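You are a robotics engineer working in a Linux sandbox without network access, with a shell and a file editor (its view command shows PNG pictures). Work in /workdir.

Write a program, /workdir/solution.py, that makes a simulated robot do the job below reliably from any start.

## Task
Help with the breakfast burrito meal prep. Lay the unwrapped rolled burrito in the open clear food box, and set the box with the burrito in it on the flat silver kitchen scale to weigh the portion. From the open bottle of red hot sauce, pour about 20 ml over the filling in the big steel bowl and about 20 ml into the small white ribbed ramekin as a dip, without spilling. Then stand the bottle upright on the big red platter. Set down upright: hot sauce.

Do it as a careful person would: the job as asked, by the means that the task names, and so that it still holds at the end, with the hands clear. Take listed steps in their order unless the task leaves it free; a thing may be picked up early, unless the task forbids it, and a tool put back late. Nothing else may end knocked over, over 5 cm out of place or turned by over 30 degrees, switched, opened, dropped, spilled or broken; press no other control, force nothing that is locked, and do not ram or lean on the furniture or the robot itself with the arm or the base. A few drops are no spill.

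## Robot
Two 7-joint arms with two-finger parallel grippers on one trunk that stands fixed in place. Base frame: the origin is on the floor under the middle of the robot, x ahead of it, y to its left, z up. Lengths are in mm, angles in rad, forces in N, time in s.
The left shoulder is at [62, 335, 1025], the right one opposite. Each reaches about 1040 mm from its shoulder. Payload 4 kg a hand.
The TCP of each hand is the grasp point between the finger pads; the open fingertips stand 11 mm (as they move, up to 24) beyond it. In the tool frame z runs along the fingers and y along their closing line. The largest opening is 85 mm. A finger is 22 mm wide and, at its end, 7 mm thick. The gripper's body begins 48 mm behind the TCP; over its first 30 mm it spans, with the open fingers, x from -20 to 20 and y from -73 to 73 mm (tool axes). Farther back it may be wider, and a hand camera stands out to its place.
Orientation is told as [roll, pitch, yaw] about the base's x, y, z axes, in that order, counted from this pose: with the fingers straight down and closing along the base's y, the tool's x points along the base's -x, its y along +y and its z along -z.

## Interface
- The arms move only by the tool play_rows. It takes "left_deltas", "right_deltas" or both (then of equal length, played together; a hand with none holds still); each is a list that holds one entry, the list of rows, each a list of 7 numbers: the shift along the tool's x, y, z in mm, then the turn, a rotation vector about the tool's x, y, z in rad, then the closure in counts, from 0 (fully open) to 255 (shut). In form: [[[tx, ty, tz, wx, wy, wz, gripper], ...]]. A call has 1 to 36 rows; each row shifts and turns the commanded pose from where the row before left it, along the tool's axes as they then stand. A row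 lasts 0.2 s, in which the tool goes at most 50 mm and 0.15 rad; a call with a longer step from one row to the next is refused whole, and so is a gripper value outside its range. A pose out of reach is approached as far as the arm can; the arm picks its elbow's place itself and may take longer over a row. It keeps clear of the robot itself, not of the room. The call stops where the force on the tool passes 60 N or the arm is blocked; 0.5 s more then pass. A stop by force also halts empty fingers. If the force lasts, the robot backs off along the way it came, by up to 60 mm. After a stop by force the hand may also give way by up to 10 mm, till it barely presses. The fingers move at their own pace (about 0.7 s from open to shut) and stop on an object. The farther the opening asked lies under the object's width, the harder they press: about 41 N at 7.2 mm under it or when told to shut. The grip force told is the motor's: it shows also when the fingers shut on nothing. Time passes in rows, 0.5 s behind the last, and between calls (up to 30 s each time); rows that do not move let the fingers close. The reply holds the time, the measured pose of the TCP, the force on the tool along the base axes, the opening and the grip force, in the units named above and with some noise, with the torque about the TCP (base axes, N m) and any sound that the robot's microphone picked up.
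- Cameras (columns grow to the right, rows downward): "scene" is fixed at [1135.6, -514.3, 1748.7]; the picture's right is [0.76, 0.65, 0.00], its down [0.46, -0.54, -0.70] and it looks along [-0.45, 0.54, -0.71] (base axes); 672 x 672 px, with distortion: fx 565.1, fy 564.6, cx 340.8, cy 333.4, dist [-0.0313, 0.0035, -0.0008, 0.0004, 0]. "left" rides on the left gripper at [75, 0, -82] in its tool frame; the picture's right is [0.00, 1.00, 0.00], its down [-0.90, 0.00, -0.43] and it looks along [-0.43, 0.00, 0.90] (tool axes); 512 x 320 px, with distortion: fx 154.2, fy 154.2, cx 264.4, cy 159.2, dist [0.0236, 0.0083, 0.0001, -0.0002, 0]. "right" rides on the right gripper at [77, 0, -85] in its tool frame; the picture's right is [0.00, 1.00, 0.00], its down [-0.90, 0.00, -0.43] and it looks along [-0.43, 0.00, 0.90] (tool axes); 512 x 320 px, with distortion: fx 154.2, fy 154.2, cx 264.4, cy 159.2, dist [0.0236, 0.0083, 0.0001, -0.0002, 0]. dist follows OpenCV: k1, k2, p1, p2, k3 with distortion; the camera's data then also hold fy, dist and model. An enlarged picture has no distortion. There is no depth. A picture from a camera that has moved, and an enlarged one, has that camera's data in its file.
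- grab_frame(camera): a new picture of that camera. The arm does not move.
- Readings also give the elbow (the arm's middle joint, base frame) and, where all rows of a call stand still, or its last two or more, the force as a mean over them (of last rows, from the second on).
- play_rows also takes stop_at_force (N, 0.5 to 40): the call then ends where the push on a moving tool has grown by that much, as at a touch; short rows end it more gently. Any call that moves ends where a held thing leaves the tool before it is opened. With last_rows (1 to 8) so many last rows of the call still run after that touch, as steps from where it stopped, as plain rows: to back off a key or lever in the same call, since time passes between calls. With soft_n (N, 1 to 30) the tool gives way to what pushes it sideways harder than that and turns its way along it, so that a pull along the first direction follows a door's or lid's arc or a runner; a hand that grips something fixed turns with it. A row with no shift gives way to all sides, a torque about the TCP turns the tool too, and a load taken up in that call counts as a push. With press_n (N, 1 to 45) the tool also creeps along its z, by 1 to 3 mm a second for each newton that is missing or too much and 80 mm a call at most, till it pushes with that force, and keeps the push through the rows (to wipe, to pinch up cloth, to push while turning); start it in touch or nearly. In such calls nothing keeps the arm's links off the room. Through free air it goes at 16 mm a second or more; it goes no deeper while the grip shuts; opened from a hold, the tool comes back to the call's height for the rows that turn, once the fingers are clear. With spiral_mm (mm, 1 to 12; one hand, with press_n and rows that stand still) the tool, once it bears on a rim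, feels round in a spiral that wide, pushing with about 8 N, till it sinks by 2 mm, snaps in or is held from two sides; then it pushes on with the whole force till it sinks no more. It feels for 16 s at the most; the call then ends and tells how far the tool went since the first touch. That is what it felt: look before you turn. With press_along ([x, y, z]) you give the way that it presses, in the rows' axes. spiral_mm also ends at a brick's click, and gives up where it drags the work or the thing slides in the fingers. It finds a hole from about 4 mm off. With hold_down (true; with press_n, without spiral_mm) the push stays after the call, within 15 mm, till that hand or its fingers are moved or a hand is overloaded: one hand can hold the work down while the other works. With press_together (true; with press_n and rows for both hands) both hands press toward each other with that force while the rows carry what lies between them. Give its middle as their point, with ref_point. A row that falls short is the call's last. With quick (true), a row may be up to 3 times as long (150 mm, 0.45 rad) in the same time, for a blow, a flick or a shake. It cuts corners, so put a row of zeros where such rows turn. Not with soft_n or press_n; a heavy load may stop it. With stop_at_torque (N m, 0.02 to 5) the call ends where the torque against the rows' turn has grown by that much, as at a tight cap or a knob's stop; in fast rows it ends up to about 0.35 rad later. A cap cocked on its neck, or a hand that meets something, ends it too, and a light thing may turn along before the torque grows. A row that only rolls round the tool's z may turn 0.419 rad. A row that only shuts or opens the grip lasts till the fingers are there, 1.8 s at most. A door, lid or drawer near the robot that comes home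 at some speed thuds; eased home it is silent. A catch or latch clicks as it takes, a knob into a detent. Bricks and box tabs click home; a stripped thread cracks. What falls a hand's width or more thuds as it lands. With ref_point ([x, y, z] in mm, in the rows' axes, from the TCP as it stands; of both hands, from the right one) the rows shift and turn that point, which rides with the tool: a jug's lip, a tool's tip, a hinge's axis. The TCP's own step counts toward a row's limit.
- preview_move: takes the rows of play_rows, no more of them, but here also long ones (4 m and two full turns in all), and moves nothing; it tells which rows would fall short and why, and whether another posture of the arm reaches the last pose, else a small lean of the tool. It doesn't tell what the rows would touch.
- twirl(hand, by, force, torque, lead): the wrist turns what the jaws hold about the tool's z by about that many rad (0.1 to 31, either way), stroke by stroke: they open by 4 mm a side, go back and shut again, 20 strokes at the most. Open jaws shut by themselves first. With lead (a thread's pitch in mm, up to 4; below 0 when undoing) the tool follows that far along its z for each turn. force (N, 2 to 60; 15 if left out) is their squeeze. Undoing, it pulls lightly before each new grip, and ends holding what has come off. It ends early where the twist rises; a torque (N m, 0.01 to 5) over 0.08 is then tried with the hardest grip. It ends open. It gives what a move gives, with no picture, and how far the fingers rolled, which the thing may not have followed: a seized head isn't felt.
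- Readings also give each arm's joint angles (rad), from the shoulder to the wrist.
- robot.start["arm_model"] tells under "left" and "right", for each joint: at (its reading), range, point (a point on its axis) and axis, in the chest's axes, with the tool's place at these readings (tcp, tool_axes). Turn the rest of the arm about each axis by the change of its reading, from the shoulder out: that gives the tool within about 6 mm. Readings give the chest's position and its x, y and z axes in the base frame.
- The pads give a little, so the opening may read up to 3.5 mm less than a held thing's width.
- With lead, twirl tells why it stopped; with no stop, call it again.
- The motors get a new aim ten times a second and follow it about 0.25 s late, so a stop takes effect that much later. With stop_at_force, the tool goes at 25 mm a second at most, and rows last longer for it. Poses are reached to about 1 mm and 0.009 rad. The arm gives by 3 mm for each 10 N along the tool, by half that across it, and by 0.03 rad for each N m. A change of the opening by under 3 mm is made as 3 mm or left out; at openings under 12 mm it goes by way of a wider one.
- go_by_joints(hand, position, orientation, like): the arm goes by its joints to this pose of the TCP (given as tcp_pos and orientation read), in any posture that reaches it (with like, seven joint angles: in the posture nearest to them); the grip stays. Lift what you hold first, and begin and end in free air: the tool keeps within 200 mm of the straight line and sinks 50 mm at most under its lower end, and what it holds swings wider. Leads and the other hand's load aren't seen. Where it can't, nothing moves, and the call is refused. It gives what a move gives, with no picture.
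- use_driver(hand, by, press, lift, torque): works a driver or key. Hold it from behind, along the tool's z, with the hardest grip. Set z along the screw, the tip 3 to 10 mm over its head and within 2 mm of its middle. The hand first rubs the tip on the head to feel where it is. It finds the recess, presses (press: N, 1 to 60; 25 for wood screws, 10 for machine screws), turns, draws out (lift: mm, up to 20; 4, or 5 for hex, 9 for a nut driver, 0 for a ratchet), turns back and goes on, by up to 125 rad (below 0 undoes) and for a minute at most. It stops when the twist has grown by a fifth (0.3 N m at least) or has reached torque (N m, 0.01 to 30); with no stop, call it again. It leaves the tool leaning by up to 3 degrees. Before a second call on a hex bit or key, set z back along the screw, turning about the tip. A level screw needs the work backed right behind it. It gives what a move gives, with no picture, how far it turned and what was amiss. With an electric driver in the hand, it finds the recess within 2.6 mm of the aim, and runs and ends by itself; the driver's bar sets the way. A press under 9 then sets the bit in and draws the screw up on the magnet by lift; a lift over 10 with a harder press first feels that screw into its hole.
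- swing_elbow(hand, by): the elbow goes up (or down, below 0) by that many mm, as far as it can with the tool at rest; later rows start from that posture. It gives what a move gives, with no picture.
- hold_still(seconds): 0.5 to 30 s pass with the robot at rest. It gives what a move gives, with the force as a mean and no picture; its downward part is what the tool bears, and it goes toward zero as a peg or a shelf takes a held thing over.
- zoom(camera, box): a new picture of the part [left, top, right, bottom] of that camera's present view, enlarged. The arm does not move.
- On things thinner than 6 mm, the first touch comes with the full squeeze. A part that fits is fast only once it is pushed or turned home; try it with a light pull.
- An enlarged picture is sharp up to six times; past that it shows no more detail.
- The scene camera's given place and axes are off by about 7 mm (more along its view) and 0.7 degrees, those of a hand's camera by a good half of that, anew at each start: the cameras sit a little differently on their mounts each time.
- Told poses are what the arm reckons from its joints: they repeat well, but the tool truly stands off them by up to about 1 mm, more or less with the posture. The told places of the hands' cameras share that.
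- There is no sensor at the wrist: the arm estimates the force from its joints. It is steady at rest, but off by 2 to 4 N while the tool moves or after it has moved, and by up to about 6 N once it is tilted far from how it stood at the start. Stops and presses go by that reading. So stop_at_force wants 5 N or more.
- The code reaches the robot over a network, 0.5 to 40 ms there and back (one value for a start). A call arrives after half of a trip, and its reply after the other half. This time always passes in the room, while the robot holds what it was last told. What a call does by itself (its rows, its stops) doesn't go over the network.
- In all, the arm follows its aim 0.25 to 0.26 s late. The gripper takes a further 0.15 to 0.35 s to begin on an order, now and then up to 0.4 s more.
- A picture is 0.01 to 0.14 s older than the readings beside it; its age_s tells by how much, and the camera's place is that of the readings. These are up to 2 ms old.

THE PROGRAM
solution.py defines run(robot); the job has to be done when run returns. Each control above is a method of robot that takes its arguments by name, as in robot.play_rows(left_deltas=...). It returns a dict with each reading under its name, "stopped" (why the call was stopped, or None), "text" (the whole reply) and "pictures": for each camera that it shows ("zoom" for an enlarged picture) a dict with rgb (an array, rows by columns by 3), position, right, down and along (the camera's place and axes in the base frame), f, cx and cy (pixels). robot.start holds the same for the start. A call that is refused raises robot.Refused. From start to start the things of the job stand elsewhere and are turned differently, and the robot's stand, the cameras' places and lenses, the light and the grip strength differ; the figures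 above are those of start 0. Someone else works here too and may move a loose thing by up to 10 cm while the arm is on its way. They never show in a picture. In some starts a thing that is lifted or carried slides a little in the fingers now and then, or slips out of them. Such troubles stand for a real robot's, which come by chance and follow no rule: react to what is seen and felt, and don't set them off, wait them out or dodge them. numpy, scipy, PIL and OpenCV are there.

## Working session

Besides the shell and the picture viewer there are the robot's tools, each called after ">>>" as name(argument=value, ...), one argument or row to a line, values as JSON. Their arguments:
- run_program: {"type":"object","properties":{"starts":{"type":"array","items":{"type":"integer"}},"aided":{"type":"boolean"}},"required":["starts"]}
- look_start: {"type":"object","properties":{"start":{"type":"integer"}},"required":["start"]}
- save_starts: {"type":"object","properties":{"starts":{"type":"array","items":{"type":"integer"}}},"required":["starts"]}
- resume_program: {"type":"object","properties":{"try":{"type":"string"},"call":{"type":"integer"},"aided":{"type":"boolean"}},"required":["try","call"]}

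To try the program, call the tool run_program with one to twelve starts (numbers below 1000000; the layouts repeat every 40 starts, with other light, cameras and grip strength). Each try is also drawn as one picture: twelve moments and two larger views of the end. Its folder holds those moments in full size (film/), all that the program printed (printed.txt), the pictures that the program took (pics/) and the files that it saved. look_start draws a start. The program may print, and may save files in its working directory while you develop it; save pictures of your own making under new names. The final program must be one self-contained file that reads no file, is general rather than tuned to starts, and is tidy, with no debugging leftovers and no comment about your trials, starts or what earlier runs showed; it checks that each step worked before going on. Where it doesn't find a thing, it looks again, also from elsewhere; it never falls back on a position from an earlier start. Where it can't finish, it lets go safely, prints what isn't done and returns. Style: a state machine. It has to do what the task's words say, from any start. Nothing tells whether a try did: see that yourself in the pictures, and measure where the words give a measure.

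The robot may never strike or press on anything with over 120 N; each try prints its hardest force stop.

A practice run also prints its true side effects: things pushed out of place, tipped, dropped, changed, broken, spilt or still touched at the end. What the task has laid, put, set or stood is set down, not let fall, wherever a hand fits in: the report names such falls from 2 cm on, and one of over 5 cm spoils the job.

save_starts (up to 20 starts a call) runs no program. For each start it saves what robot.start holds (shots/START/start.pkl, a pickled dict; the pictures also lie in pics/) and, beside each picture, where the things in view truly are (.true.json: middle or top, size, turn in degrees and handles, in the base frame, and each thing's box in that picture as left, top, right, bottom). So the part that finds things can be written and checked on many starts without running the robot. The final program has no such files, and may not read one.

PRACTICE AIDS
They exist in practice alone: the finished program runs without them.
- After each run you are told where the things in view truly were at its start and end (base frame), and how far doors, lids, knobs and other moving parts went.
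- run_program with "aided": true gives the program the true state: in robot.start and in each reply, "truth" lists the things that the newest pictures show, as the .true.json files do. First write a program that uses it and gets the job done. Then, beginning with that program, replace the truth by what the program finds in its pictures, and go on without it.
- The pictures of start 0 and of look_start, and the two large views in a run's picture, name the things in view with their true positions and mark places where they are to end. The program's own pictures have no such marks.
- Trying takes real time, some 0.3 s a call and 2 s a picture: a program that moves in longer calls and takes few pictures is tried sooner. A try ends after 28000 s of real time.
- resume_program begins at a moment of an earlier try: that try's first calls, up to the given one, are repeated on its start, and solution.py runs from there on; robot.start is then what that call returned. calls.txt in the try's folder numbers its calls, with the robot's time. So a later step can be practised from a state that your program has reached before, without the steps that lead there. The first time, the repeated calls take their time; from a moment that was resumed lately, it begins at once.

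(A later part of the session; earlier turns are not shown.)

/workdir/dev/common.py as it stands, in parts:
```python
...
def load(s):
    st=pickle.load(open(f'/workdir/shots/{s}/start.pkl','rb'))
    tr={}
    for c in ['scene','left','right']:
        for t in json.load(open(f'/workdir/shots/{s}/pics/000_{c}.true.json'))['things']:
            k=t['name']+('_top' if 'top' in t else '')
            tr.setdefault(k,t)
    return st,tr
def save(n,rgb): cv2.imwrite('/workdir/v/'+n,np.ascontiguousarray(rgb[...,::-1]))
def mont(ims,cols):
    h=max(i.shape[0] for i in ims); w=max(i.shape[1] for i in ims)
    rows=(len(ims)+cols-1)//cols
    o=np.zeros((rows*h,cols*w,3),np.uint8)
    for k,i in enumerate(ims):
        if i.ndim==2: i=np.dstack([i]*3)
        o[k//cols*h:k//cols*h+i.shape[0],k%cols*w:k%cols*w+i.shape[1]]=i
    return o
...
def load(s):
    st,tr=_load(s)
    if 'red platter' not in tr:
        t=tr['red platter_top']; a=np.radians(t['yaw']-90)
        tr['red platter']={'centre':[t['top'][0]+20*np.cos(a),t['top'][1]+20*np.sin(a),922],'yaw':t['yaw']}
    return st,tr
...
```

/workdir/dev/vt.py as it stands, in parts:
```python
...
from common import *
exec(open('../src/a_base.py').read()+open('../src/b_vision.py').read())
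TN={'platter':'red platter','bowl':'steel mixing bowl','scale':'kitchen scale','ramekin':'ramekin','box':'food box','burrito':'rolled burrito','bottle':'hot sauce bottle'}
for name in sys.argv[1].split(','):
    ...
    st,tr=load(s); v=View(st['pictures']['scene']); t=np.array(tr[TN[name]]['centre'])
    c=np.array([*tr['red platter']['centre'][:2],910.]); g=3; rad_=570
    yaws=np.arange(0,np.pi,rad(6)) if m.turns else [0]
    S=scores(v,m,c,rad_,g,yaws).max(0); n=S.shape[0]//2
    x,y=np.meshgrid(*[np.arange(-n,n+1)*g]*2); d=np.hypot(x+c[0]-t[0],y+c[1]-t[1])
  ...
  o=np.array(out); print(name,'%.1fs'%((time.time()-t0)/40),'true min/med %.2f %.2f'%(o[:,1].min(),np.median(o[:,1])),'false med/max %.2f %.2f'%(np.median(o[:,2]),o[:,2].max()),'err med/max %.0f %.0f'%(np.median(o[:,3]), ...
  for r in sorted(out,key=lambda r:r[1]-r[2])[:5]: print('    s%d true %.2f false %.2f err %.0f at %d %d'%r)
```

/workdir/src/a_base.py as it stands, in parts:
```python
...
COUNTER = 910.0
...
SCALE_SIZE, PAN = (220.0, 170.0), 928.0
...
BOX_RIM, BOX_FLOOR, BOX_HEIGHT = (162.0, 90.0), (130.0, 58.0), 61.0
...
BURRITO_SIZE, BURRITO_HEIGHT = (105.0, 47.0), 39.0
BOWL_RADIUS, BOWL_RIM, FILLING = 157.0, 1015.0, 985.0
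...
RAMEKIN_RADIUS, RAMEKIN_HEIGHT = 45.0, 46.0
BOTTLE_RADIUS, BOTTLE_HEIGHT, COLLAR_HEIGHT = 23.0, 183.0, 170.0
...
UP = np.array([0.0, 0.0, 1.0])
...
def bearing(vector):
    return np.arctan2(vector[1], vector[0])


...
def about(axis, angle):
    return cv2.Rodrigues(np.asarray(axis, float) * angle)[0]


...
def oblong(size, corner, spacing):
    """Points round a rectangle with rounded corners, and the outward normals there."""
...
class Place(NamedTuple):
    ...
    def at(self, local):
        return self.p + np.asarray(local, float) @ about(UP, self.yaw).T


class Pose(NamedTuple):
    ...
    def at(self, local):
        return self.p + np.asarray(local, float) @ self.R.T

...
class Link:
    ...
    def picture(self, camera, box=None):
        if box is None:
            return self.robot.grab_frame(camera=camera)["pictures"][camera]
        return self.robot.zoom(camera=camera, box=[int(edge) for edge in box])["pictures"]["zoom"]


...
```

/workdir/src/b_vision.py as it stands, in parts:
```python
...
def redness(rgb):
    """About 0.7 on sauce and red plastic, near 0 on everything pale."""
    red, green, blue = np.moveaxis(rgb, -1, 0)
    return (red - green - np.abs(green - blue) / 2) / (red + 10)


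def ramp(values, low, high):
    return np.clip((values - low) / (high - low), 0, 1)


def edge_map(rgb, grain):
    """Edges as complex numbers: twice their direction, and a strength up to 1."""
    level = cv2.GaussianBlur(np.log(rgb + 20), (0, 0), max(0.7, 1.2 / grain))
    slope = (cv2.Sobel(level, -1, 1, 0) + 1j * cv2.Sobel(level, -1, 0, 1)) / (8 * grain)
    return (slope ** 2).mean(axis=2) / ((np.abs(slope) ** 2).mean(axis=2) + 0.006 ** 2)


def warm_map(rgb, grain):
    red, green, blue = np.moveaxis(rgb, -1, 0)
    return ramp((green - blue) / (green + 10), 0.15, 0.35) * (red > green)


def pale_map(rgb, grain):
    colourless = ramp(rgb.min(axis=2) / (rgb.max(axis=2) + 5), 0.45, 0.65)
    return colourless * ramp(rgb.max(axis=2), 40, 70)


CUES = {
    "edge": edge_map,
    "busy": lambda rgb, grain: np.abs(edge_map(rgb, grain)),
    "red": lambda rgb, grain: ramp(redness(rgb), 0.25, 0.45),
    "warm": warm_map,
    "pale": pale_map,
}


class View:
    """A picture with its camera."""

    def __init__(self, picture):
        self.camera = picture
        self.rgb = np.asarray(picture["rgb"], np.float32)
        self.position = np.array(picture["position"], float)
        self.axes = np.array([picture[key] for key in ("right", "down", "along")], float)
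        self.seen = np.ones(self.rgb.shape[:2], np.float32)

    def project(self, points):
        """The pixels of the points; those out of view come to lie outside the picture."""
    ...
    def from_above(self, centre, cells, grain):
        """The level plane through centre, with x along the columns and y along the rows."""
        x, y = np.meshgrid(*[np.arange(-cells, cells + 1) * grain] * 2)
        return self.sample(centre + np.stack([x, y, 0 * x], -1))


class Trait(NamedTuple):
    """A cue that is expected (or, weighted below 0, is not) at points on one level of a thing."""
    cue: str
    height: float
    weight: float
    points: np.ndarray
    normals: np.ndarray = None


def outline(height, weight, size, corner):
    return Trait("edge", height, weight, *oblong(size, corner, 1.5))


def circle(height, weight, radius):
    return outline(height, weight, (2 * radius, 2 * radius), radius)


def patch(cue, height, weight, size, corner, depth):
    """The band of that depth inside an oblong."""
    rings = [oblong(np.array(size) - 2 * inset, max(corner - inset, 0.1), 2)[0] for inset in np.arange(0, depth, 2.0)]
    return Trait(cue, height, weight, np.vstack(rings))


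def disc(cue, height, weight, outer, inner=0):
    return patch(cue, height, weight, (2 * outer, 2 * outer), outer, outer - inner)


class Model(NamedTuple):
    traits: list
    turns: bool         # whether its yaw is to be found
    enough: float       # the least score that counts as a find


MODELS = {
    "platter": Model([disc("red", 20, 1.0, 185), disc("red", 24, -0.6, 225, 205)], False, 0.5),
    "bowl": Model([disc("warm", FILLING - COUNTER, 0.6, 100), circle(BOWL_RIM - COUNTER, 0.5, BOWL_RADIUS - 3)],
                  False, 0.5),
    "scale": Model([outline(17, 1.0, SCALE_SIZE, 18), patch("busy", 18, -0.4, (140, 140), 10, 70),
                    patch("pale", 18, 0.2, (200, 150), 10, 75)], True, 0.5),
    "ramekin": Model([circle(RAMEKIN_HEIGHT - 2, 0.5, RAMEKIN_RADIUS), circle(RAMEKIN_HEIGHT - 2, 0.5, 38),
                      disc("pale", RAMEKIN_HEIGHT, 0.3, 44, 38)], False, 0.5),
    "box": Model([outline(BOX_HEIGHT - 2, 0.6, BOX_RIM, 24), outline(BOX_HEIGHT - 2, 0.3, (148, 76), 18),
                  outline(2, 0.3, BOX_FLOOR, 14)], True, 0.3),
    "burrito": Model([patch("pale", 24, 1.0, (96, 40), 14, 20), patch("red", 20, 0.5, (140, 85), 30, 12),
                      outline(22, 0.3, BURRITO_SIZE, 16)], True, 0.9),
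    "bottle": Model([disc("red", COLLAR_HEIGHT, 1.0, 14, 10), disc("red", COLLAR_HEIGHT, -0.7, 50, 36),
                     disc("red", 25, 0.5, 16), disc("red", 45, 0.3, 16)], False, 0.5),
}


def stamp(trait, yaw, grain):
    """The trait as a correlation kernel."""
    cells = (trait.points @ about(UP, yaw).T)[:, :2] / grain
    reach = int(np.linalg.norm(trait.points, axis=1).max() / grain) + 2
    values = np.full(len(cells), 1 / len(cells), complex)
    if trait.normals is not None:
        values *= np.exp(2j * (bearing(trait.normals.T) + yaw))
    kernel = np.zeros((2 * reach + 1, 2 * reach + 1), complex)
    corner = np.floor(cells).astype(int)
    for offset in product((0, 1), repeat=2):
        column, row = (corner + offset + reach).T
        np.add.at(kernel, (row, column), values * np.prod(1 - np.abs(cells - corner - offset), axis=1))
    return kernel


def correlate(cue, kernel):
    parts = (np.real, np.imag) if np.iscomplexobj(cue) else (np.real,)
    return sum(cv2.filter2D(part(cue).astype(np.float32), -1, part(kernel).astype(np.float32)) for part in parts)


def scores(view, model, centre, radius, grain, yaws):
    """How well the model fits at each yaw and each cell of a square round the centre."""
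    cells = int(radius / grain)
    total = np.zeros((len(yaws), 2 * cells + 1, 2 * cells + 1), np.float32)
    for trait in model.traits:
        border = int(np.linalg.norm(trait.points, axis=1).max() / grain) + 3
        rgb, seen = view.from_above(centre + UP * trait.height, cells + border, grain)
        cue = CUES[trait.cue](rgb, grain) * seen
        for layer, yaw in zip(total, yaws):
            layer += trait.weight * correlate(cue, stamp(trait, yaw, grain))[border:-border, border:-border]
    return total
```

View /workdir/v/a.png

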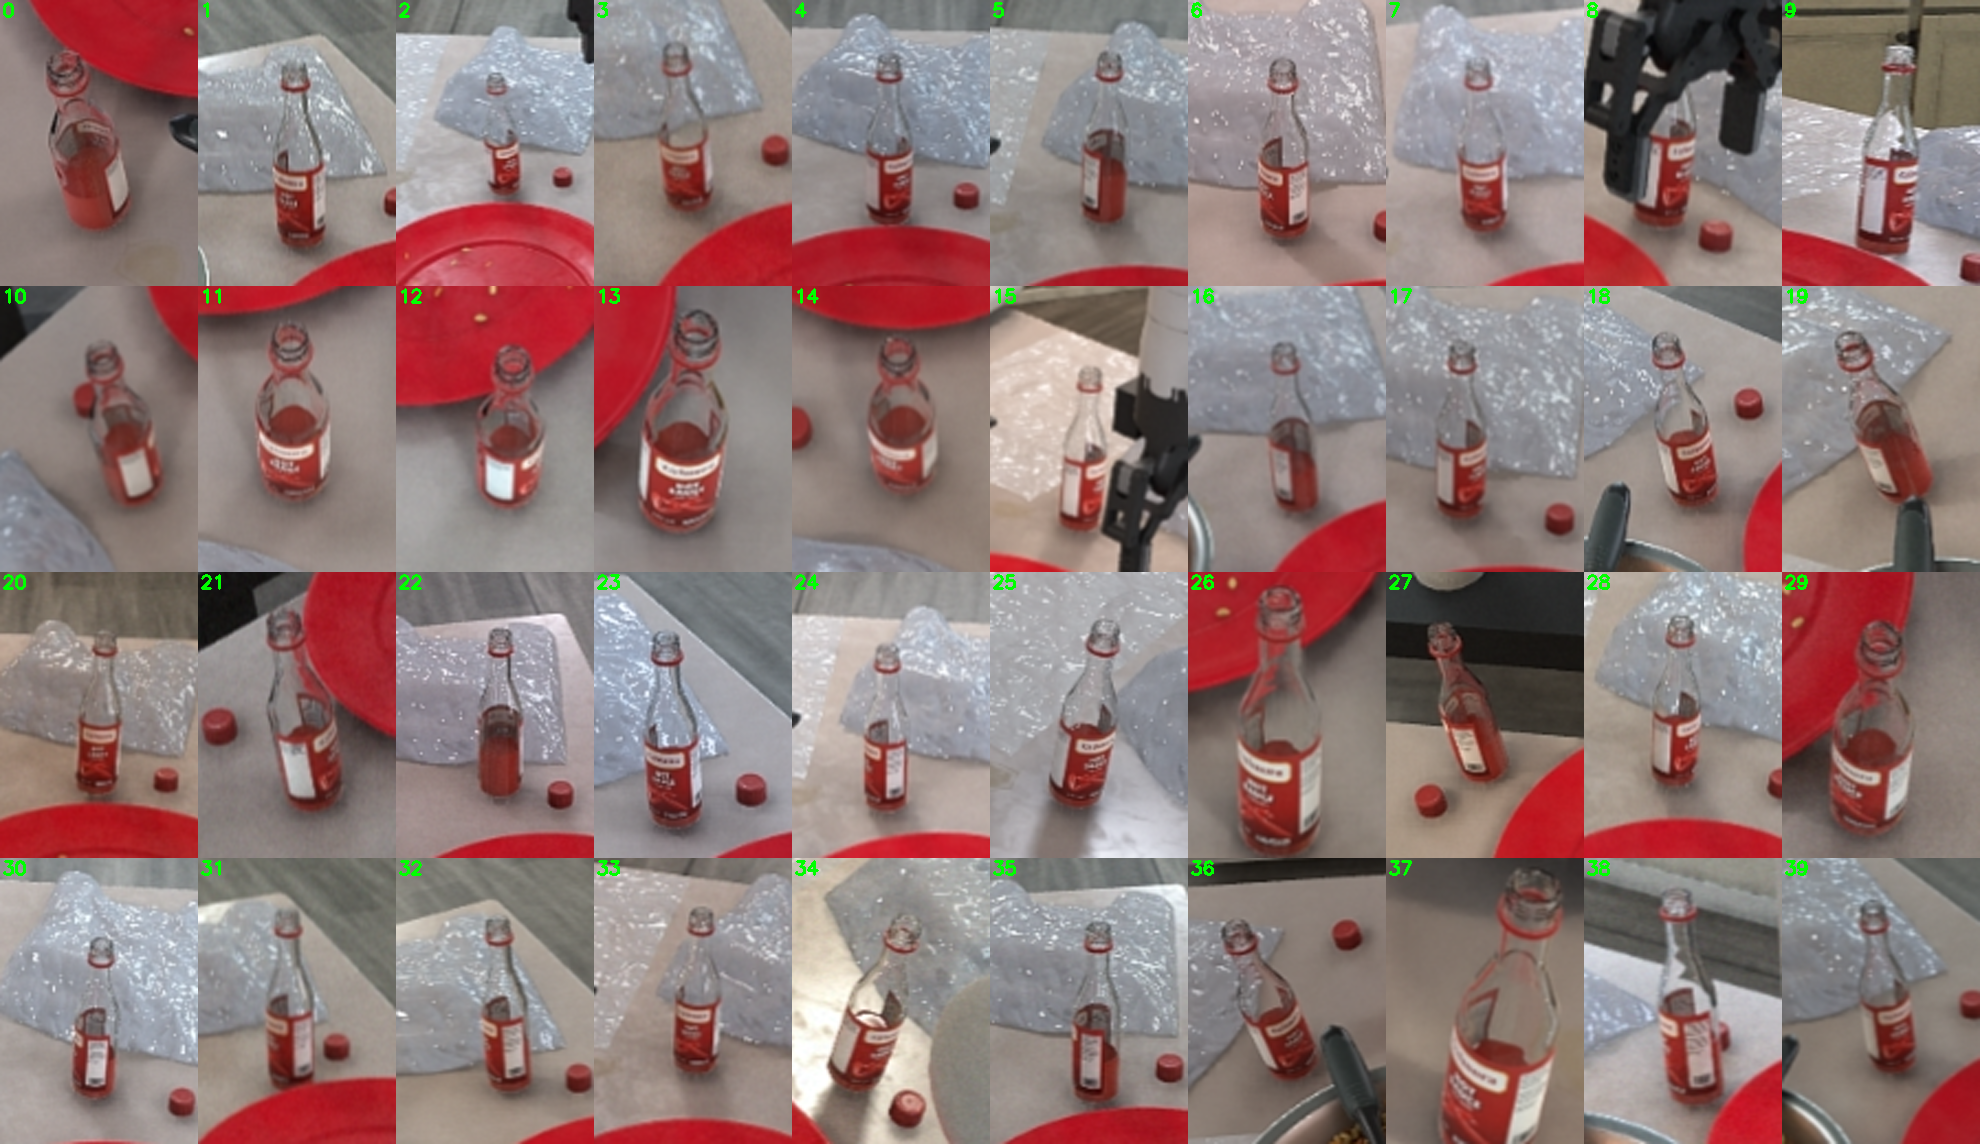

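```bash
cd /workdir/src && python - <<'E'
s=open('b_vision.py').read()
s=s.replace('''def warm_map(''','''def red_map(rgb, grain):
    return ramp(redness(rgb), 0.25, 0.45)


def slim_red_map(rgb, grain):
    """Red that is not part of a broad red surface."""
    red = red_map(rgb, grain)
    brush = cv2.getStructuringElement(cv2.MORPH_ELLIPSE, (int(35 / grain) * 2 + 1,) * 2)
    broad = cv2.morphologyEx(cv2.medianBlur(red, 5), cv2.MORPH_OPEN, brush)
    return red * (1 - cv2.dilate(broad, np.ones((5, 5), np.uint8)))


def warm_map(''')
s=s.replace('''    "red": lambda rgb, grain: ramp(redness(rgb), 0.25, 0.45),
''','''    "red": red_map,
    "slim red": slim_red_map,
''')
a=s.index('MODELS = {'); b=s.index('def stamp')
s=s[:a]+'''MODELS = {
    "platter": Model([disc("red", 20, 1.0, 185), disc("red", 24, -0.8, 225, 205)], False, 0.5),
    "bowl": Model([disc("warm", FILLING - COUNTER, 1.0, 100), circle(BOWL_RIM - COUNTER, 0.7, BOWL_RADIUS - 3),
                   disc("busy", FILLING - COUNTER, 0.9, 100)], False, 0.5),
    "scale": Model([outline(17, 1.0, SCALE_SIZE, 18), patch("busy", 18, -0.8, (130, 130), 10, 65),
                    patch("pale", 18, 0.8, (200, 150), 10, 75)], True, 0.5),
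    "ramekin": Model([circle(RAMEKIN_HEIGHT - 2, 1.0, RAMEKIN_RADIUS), circle(RAMEKIN_HEIGHT - 2, 0.9, 38),
                      disc("pale", RAMEKIN_HEIGHT, 1.0, 44, 38)], False, 0.5),
    "box": Model([outline(BOX_HEIGHT - 2, 1.0, BOX_RIM, 24), outline(BOX_HEIGHT - 2, 0.7, (148, 76), 18),
                  outline(2, 0.7, BOX_FLOOR, 14)], True, 0.3),
    "burrito": Model([patch("pale", 24, 1.0, (96, 40), 14, 20), patch("red", 20, 0.8, (140, 85), 30, 12),
                      outline(22, 0.7, BURRITO_SIZE, 16)], True, 0.9),
    "bottle": Model([disc("slim red", 12, 1.0, 20), disc("slim red", 70, 0.9, 20),
                     disc("slim red", COLLAR_HEIGHT, 0.7, 15, 10), disc("slim red", COLLAR_HEIGHT, -0.8, 50, 25)],
                    False, 0.5),
}


'''+s[b:]
s=s.replace("total = np.zeros((len(yaws)","total = np.ones((len(yaws)")
s=s.replace('''            layer += trait.weight * correlate(cue, stamp(trait, yaw, grain))[border:-border, border:-border]
''','''            share = np.clip(correlate(cue, stamp(trait, yaw, grain))[border:-border, border:-border], 0, 1)
            layer *= 1 - max(trait.weight, 0) + trait.weight * share
''')
open('b_vision.py','w').write(s)
E
cd ../dev; sed -i 's/key=lambda r:r\[1\]-r\[2\]/key=lambda r:r[1]\/r[2]/' vt.py; time python vt.py bowl,ramekin,bottle,scale,box,burrito
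```

```text
bowl 0.2s true min/med 0.26 0.67 false med/max 0.25 0.31 err med/max 13 51 wrong 0
    s9 true 0.26 false 0.17 err 37 at 420 -174
    s30 true 0.60 false 0.29 err 27 at 291 -93
    s8 true 0.68 false 0.31 err 48 at 420 -171
    s32 true 0.69 false 0.31 err 20 at 318 -81
    s24 true 0.54 false 0.24 err 23 at 288 -96
ramekin 0.2s true min/med 0.50 0.64 false med/max 0.19 0.33 err med/max 11 38 wrong 0
    s29 true 0.55 false 0.28 err 10 at 240 120
    s13 true 0.50 false 0.24 err 10 at 228 84
    s3 true 0.74 false 0.33 err 15 at 507 -330
    s18 true 0.79 false 0.33 err 1 at 498 -312
    s20 true 0.57 false 0.24 err 11 at 222 171
bottle 0.2s true min/med 0.05 0.12 false med/max 0.17 0.50 err med/max 15 55 wrong 26
    s30 true 0.05 false 0.37 err 36 at 135 147
    s28 true 0.11 false 0.40 err 10 at 129 126
    s10 true 0.10 false 0.39 err 16 at 174 57
    s34 true 0.06 false 0.22 err 14 at 129 117
    s21 true 0.08 false 0.29 err 11 at 147 90
scale 2.5s true min/med 0.34 0.72 false med/max 0.50 0.67 err med/max 12 31 wrong 1
    s9 true 0.54 false 0.58 err 11 at -120 504
    s16 true 0.65 false 0.64 err 4 at -30 492
    s13 true 0.34 false 0.33 err 4 at 51 315
    s29 true 0.34 false 0.33 err 10 at -144 504
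    s32 true 0.70 false 0.64 err 15 at -54 495
box 2.1s true min/med 0.07 0.12 false med/max 0.21 0.37 err med/max 11 37 wrong 40
    s36 true 0.07 false 0.33 err 9 at 543 375
    s11 true 0.09 false 0.36 err 20 at 522 378
    s13 true 0.11 false 0.30 err 11 at 501 369
    s25 true 0.11 false 0.30 err 10 at 504 417
    s6 true 0.15 false 0.37 err 6 at 528 420
burrito 1.1s true min/med 0.50 0.79 false med/max 0.30 0.47 err med/max 16 56 wrong 0
    s2 true 0.62 false 0.42 err 25 at -216 -168
    s20 true 0.62 false 0.42 err 5 at -27 -258
    s26 true 0.53 false 0.34 err 20 at 204 -51
    s15 true 0.76 false 0.47 err 18 at 48 132
    s4 true 0.76 false 0.44 err 15 at -27 -258
real	4m7.979s
user	4m4.858s
sys	0m4.837s
```

```bash
cd /workdir/dev; cat > vb.py <<'E'
import sys,time
from common import *
exec(open('../src/a_base.py').read()+open('../src/b_vision.py').read())
ims=[]
for s in [0,1,2,6,8,9,11,13,25,36,34,37]:
    st,tr=load(s); v=View(st['pictures']['scene']); t=tr['food box']; c=np.array([*t['centre'][:2],969.])
    row=[]
    rgb,seen=v.from_above(c,120,1.); row.append(np.clip((rgb-rgb.mean())*2+128,0,255).astype(np.uint8))
    for g in (1.5,3):
        rgb,seen=v.from_above(c,int(120/g),g); e=edge_map(rgb,g)
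        hsv=np.dstack([(np.angle(e)%(2*np.pi))/2/np.pi*180,255+0*e.real,np.abs(e)*255]).astype(np.uint8)
        row.append(cv2.resize(cv2.cvtColor(hsv,cv2.COLOR_HSV2RGB),(241,241),interpolation=0))
    im=np.hstack(row); cv2.putText(im,str(s),(2,16),0,.6,(0,255,0),2); ims.append(im)
save('a.png',mont(ims,3))
E
python vb.py
```

```text
(no output)
```

View /workdir/v/a.png

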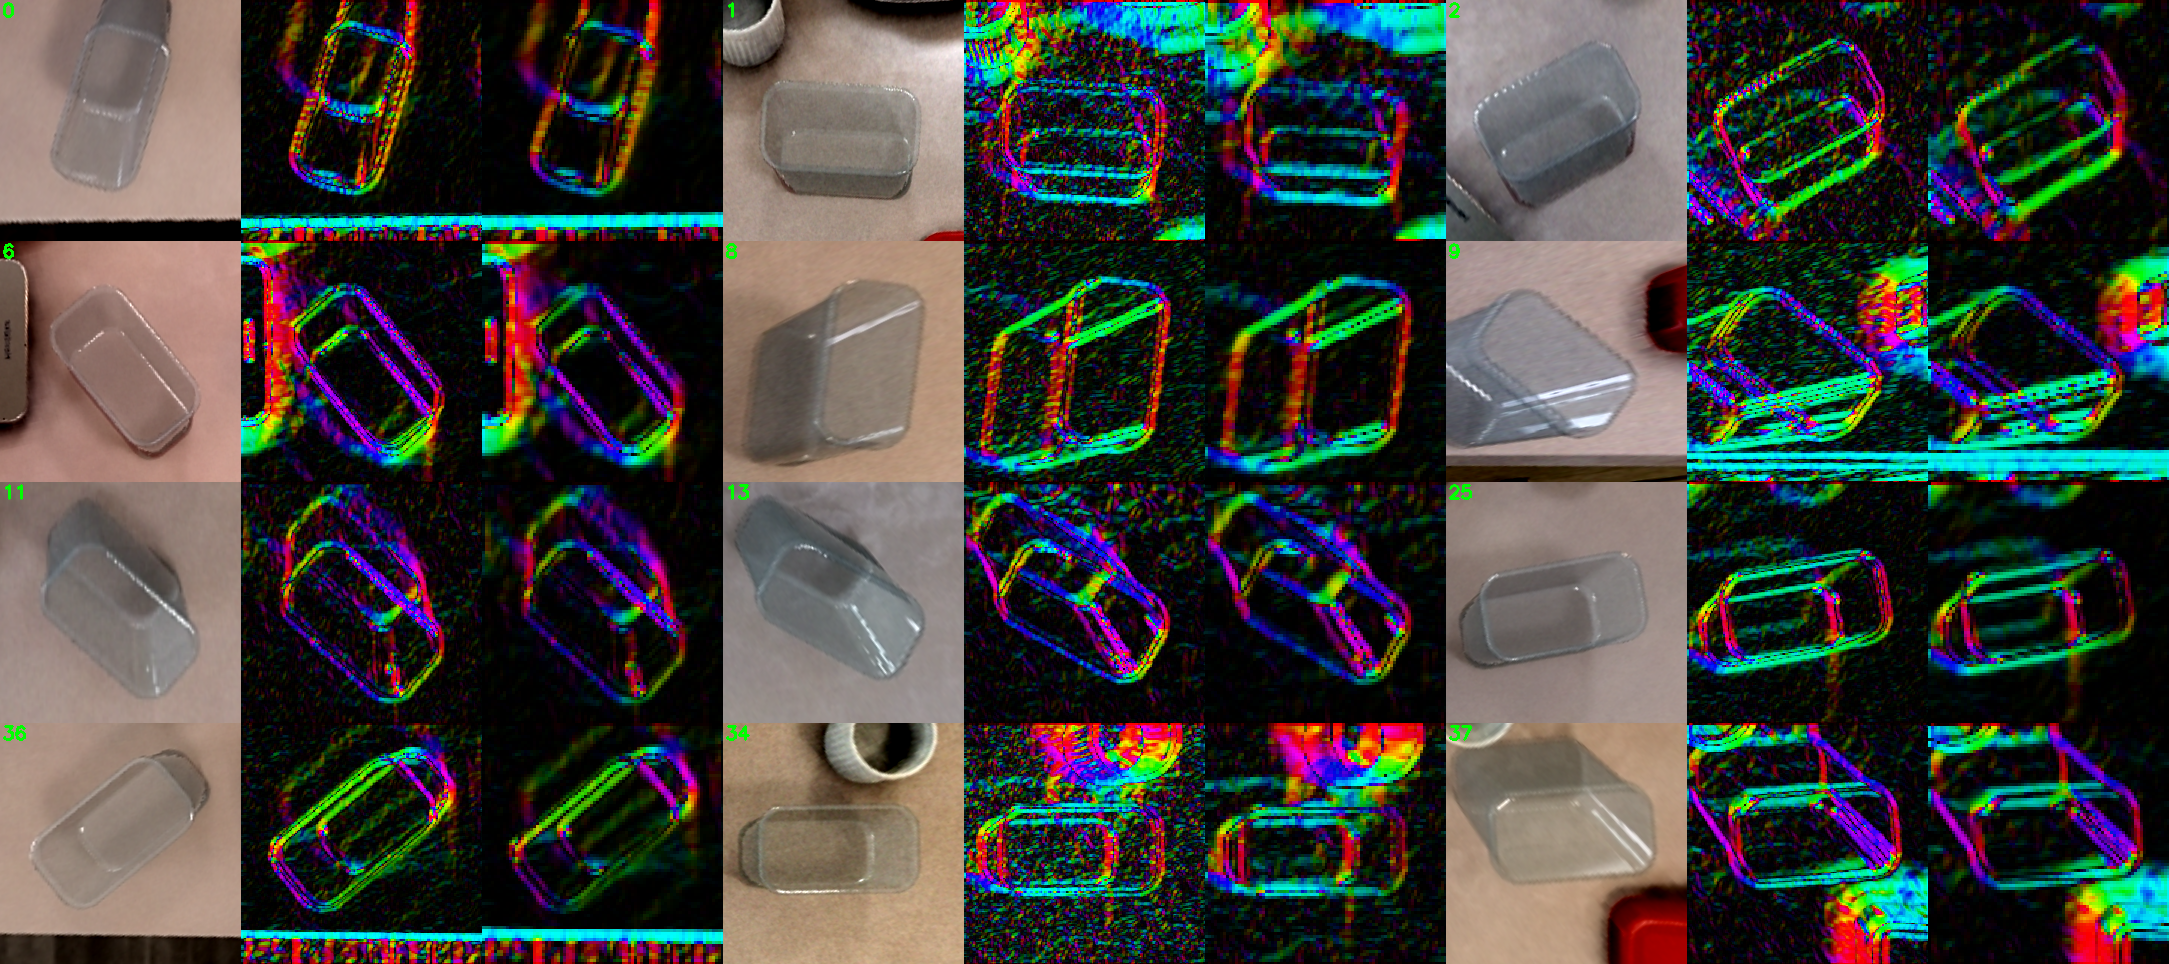

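```bash
cd /workdir/src && python - <<'E'
s=open('b_vision.py').read()
a=s.index('def edge_map'); b=s.index('class View')
s=s[:a]+'''def edge_map(rgb, grain):
    """Edges as complex numbers: twice their direction, and a strength up to 1."""
    level = cv2.GaussianBlur(np.log(rgb + 20), (0, 0), 0.9 / grain)
    dx, dy = (cv2.Sobel(level, -1, *order) / (8 * grain) for order in ((1, 0), (0, 1)))
    xx, xy, yy = (cv2.GaussianBlur(part.mean(axis=2), (0, 0), 1.1) for part in (dx * dx, dx * dy, dy * dy))
    return (xx - yy + 2j * xy) / (xx + yy + 0.004 ** 2)


def busy_map(rgb, grain):
    level = np.log(rgb.mean(axis=2) + 20)
    detail = np.abs(cv2.GaussianBlur(level, (0, 0), 1.5 / grain) - cv2.GaussianBlur(level, (0, 0), 6 / grain))
    return ramp(cv2.GaussianBlur(detail, (0, 0), 3 / grain), 0.015, 0.06)


def red_map(rgb, grain):
    return ramp(redness(rgb), 0.2, 0.4)


def slim_red_map(rgb, grain):
    """Red that is not part of a broad red surface."""
    red = red_map(rgb, grain)
    square = np.ones((int(28 / grain) * 2 + 1,) * 2, np.uint8)
    broad = cv2.morphologyEx(red, cv2.MORPH_OPEN, square)
    return cv2.dilate(red, np.ones((3, 3), np.uint8)) * (1 - cv2.dilate(broad, square))


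def warm_map(rgb, grain):
    red, green, blue = np.moveaxis(rgb, -1, 0)
    return ramp((green - blue) / (green + 10), 0.15, 0.35) * (red > green)


def pale_map(rgb, grain):
    colourless = ramp(rgb.min(axis=2) / (rgb.max(axis=2) + 5), 0.45, 0.65)
    return colourless * ramp(rgb.max(axis=2), 40, 70)


'''+s[b:]
a=s.index('class Trait')
s=s[:a]+'''class Trait(NamedTuple):
    """A cue at points on one level of a thing. At weight 1 it must be there, at -1 it must not."""
    cue: object
    height: float
    weight: float
    points: np.ndarray
    normals: np.ndarray = None

    def moved(self, x, y):
        return self._replace(points=self.points + (x, y, 0))


def outline(height, weight, size, corner):
    return Trait(edge_map, height, weight, *oblong(size, corner, 1.0))


def circle(height, weight, radius):
    return outline(height, weight, (2 * radius, 2 * radius), radius)


def patch(cue, height, weight, size, corner, depth=np.inf):
    """An oblong, or the band of that depth inside its edge."""
    insets = np.arange(0, min(depth, min(size) / 2 - 1), 1.5)
    rings = [oblong(np.array(size) - 2 * inset, max(corner - inset, 0.1), 1.5)[0] for inset in insets]
    return Trait(cue, height, weight, np.vstack(rings))


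def disc(cue, height, weight, outer, inner=0):
    return patch(cue, height, weight, (2 * outer, 2 * outer), outer, outer - inner)


class Model(NamedTuple):
    shape: list         # traits that fix where the thing is
    marks: list         # further traits that tell it from other things
    period: float       # the turn after which it looks the same; 0 if it is round
    enough: float       # the least score that counts as a find


MODELS = {
    "platter": Model([disc(red_map, 20, 1.0, 190), disc(red_map, 24, -0.8, 225, 200)], [], 0, 0.5),
    "bowl": Model([disc(warm_map, FILLING - COUNTER, 1.0, 100), circle(BOWL_RIM - COUNTER, 0.7, BOWL_RADIUS - 3)],
                  [disc(busy_map, FILLING - COUNTER, 1.0, 100)], 0, 0.5),
    "scale": Model([outline(17, 1.0, SCALE_SIZE, 18), patch(pale_map, 18, 0.7, (200, 150), 10)],
                   [patch(busy_map, 18, 0.9, (20, 110), 5).moved(-86, -15),
                    patch(busy_map, 18, -0.9, (110, 130), 10)], 2 * np.pi, 0.5),
    "ramekin": Model([circle(RAMEKIN_HEIGHT - 2, 1.0, RAMEKIN_RADIUS), circle(RAMEKIN_HEIGHT - 2, 0.9, 38),
                      disc(pale_map, RAMEKIN_HEIGHT, 1.0, 44, 38)], [], 0, 0.5),
    "box": Model([outline(BOX_HEIGHT - 2, 1.0, (159, 87), 22), outline(2, 0.6, BOX_FLOOR, 14)],
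                 [patch(pale_map, 30, 1.0, (140, 70), 14), patch(busy_map, 30, -0.9, (140, 70), 14)], np.pi, 0.3),
    "burrito": Model([patch(pale_map, 24, 1.0, (96, 40), 14), patch(red_map, 20, 0.8, (140, 85), 30, 12),
                      outline(22, 0.7, BURRITO_SIZE, 16)], [], np.pi, 0.9),
    "bottle": Model([disc(slim_red_map, COLLAR_HEIGHT, 0.7, 15, 10), disc(red_map, COLLAR_HEIGHT, -0.6, 50, 25),
                     disc(red_map, 12, 1.0, 20), disc(red_map, 70, 0.8, 20)],
                    [disc(slim_red_map, 40, 1.0, 24), disc(red_map, 40, -1.0, 90, 50)], 0, 0.5),
}


def stamp(trait, yaw, grain):
    """The trait as a correlation kernel."""
    cells = (trait.points @ about(UP, yaw).T)[:, :2] / grain
    reach = int(np.linalg.norm(trait.points, axis=1).max() / grain) + 2
    values = np.full(len(cells), 1 / len(cells), complex)
    if trait.normals is not None:
        values *= np.exp(2j * (bearing(trait.normals.T) + yaw))
    kernel = np.zeros((2 * reach + 1, 2 * reach + 1), complex)
    corner = np.floor(cells).astype(int)
    for offset in product((0, 1), repeat=2):
        column, row = (corner + offset + reach).T
        np.add.at(kernel, (row, column), values * np.prod(1 - np.abs(cells - corner - offset), axis=1))
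    return kernel


def scores(view, traits, centre, radius, grain, yaws):
    """How well the traits fit at each yaw and each cell of a square round the centre."""
    cells, split = int(radius / grain), 3 if grain > 2 else 1
    total = np.ones((len(yaws), 2 * cells + 1, 2 * cells + 1), np.float32)
    for trait in traits:
        border = int(np.linalg.norm(trait.points, axis=1).max() / grain) + 3
        size = (2 * (cells + border) + 1,) * 2
        rgb, seen = view.from_above(centre + UP * trait.height, size[0] * split // 2, grain / split)
        cue = trait.cue(rgb, grain / split) * seen
        parts = (np.real,) if trait.normals is None else (np.real, np.imag)
        maps = [cv2.resize(part(cue).astype(np.float32), size, interpolation=cv2.INTER_AREA) for part in parts]
        for layer, yaw in zip(total, yaws):
            kernel = stamp(trait, yaw, grain)
            share = sum(cv2.filter2D(cues, -1, part(kernel).astype(np.float32)) for cues, part in zip(maps, parts))
            layer *= 1 - max(trait.weight, 0) + trait.weight * np.clip(share[border:-border, border:-border], 0, 1)
    return total
'''
open('b_vision.py','w').write(s)
E
cd ../dev; sed -i 's/g=3; rad_=570/g=4; rad_=570/; s/yaws=np.arange(0,np.pi,rad(6)) if m.turns else \[0\]/yaws=np.arange(0,m.period,rad(6)) if m.period else [0]/; s/scores(v,m,/scores(v,m.shape+m.marks,/' vt.py; export OMP_NUM_THREADS=1; (python vt.py bowl,ramekin,bottle,box > /tmp/o1 &  python vt.py scale,burrito > /tmp/o2; wait); cat /tmp/o1 /tmp/o2
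```

```text
bowl 0.6s true min/med 0.23 0.77 false med/max 0.25 0.31 err med/max 13 53 wrong 0
    s9 true 0.23 false 0.16 err 40 at 416 -184
    s15 true 0.68 false 0.30 err 53 at 280 -104
    s8 true 0.70 false 0.31 err 48 at 420 -168
    s30 true 0.71 false 0.29 err 26 at 288 -96
    s24 true 0.63 false 0.24 err 26 at 364 -80
ramekin 0.6s true min/med 0.65 0.78 false med/max 0.20 0.35 err med/max 12 39 wrong 0
    s3 true 0.80 false 0.32 err 15 at 504 -328
    s18 true 0.88 false 0.35 err 5 at 496 -312
    s27 true 0.87 false 0.35 err 13 at -552 -452
    s29 true 0.71 false 0.28 err 13 at 240 120
    s39 true 0.88 false 0.33 err 6 at -412 68
bottle 0.7s true min/med 0.03 0.13 false med/max 0.09 0.24 err med/max 15 57 wrong 13
    s21 true 0.03 false 0.19 err 12 at 144 96
    s30 true 0.05 false 0.17 err 38 at 136 144
    s12 true 0.03 false 0.07 err 13 at 48 176
    s34 true 0.07 false 0.15 err 17 at 128 120
    s28 true 0.12 false 0.24 err 9 at 136 120
box 1.8s true min/med 0.24 0.43 false med/max 0.26 0.32 err med/max 13 36 wrong 0
    s26 true 0.24 false 0.23 err 15 at 216 228
    s11 true 0.31 false 0.29 err 19 at -192 -248
    s9 true 0.30 false 0.27 err 13 at -200 516
    s3 true 0.37 false 0.31 err 12 at 44 312
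    s12 true 0.31 false 0.24 err 27 at 200 408
scale 4.0s true min/med 0.26 0.68 false med/max 0.42 0.49 err med/max 15 58 wrong 0
    s13 true 0.27 false 0.27 err 58 at 148 -260
    s29 true 0.32 false 0.29 err 42 at -176 372
    s37 true 0.26 false 0.21 err 28 at 172 560
    s17 true 0.68 false 0.47 err 22 at 484 4
    s33 true 0.63 false 0.43 err 15 at 320 -324
burrito 1.2s true min/med 0.45 0.75 false med/max 0.31 0.45 err med/max 15 59 wrong 0
    s20 true 0.58 false 0.45 err 13 at -28 -256
    s26 true 0.48 false 0.34 err 22 at 208 -8
    s2 true 0.63 false 0.43 err 23 at -216 -168
    s9 true 0.61 false 0.39 err 53 at -60 -236
    s37 true 0.45 false 0.29 err 10 at 120 -204
```

```bash
cd /workdir/dev; python - <<'E'
from common import *
ims=[]
for s in [13,29,37,26,11,15]:
    st,tr=load(s); im=st['pictures']['scene']['rgb'].copy(); cv2.putText(im,str(s),(2,16),0,.6,(0,255,0),2); ims.append(im)
save('a.png',mont(ims,3))
E
```

```text
(no output)
```

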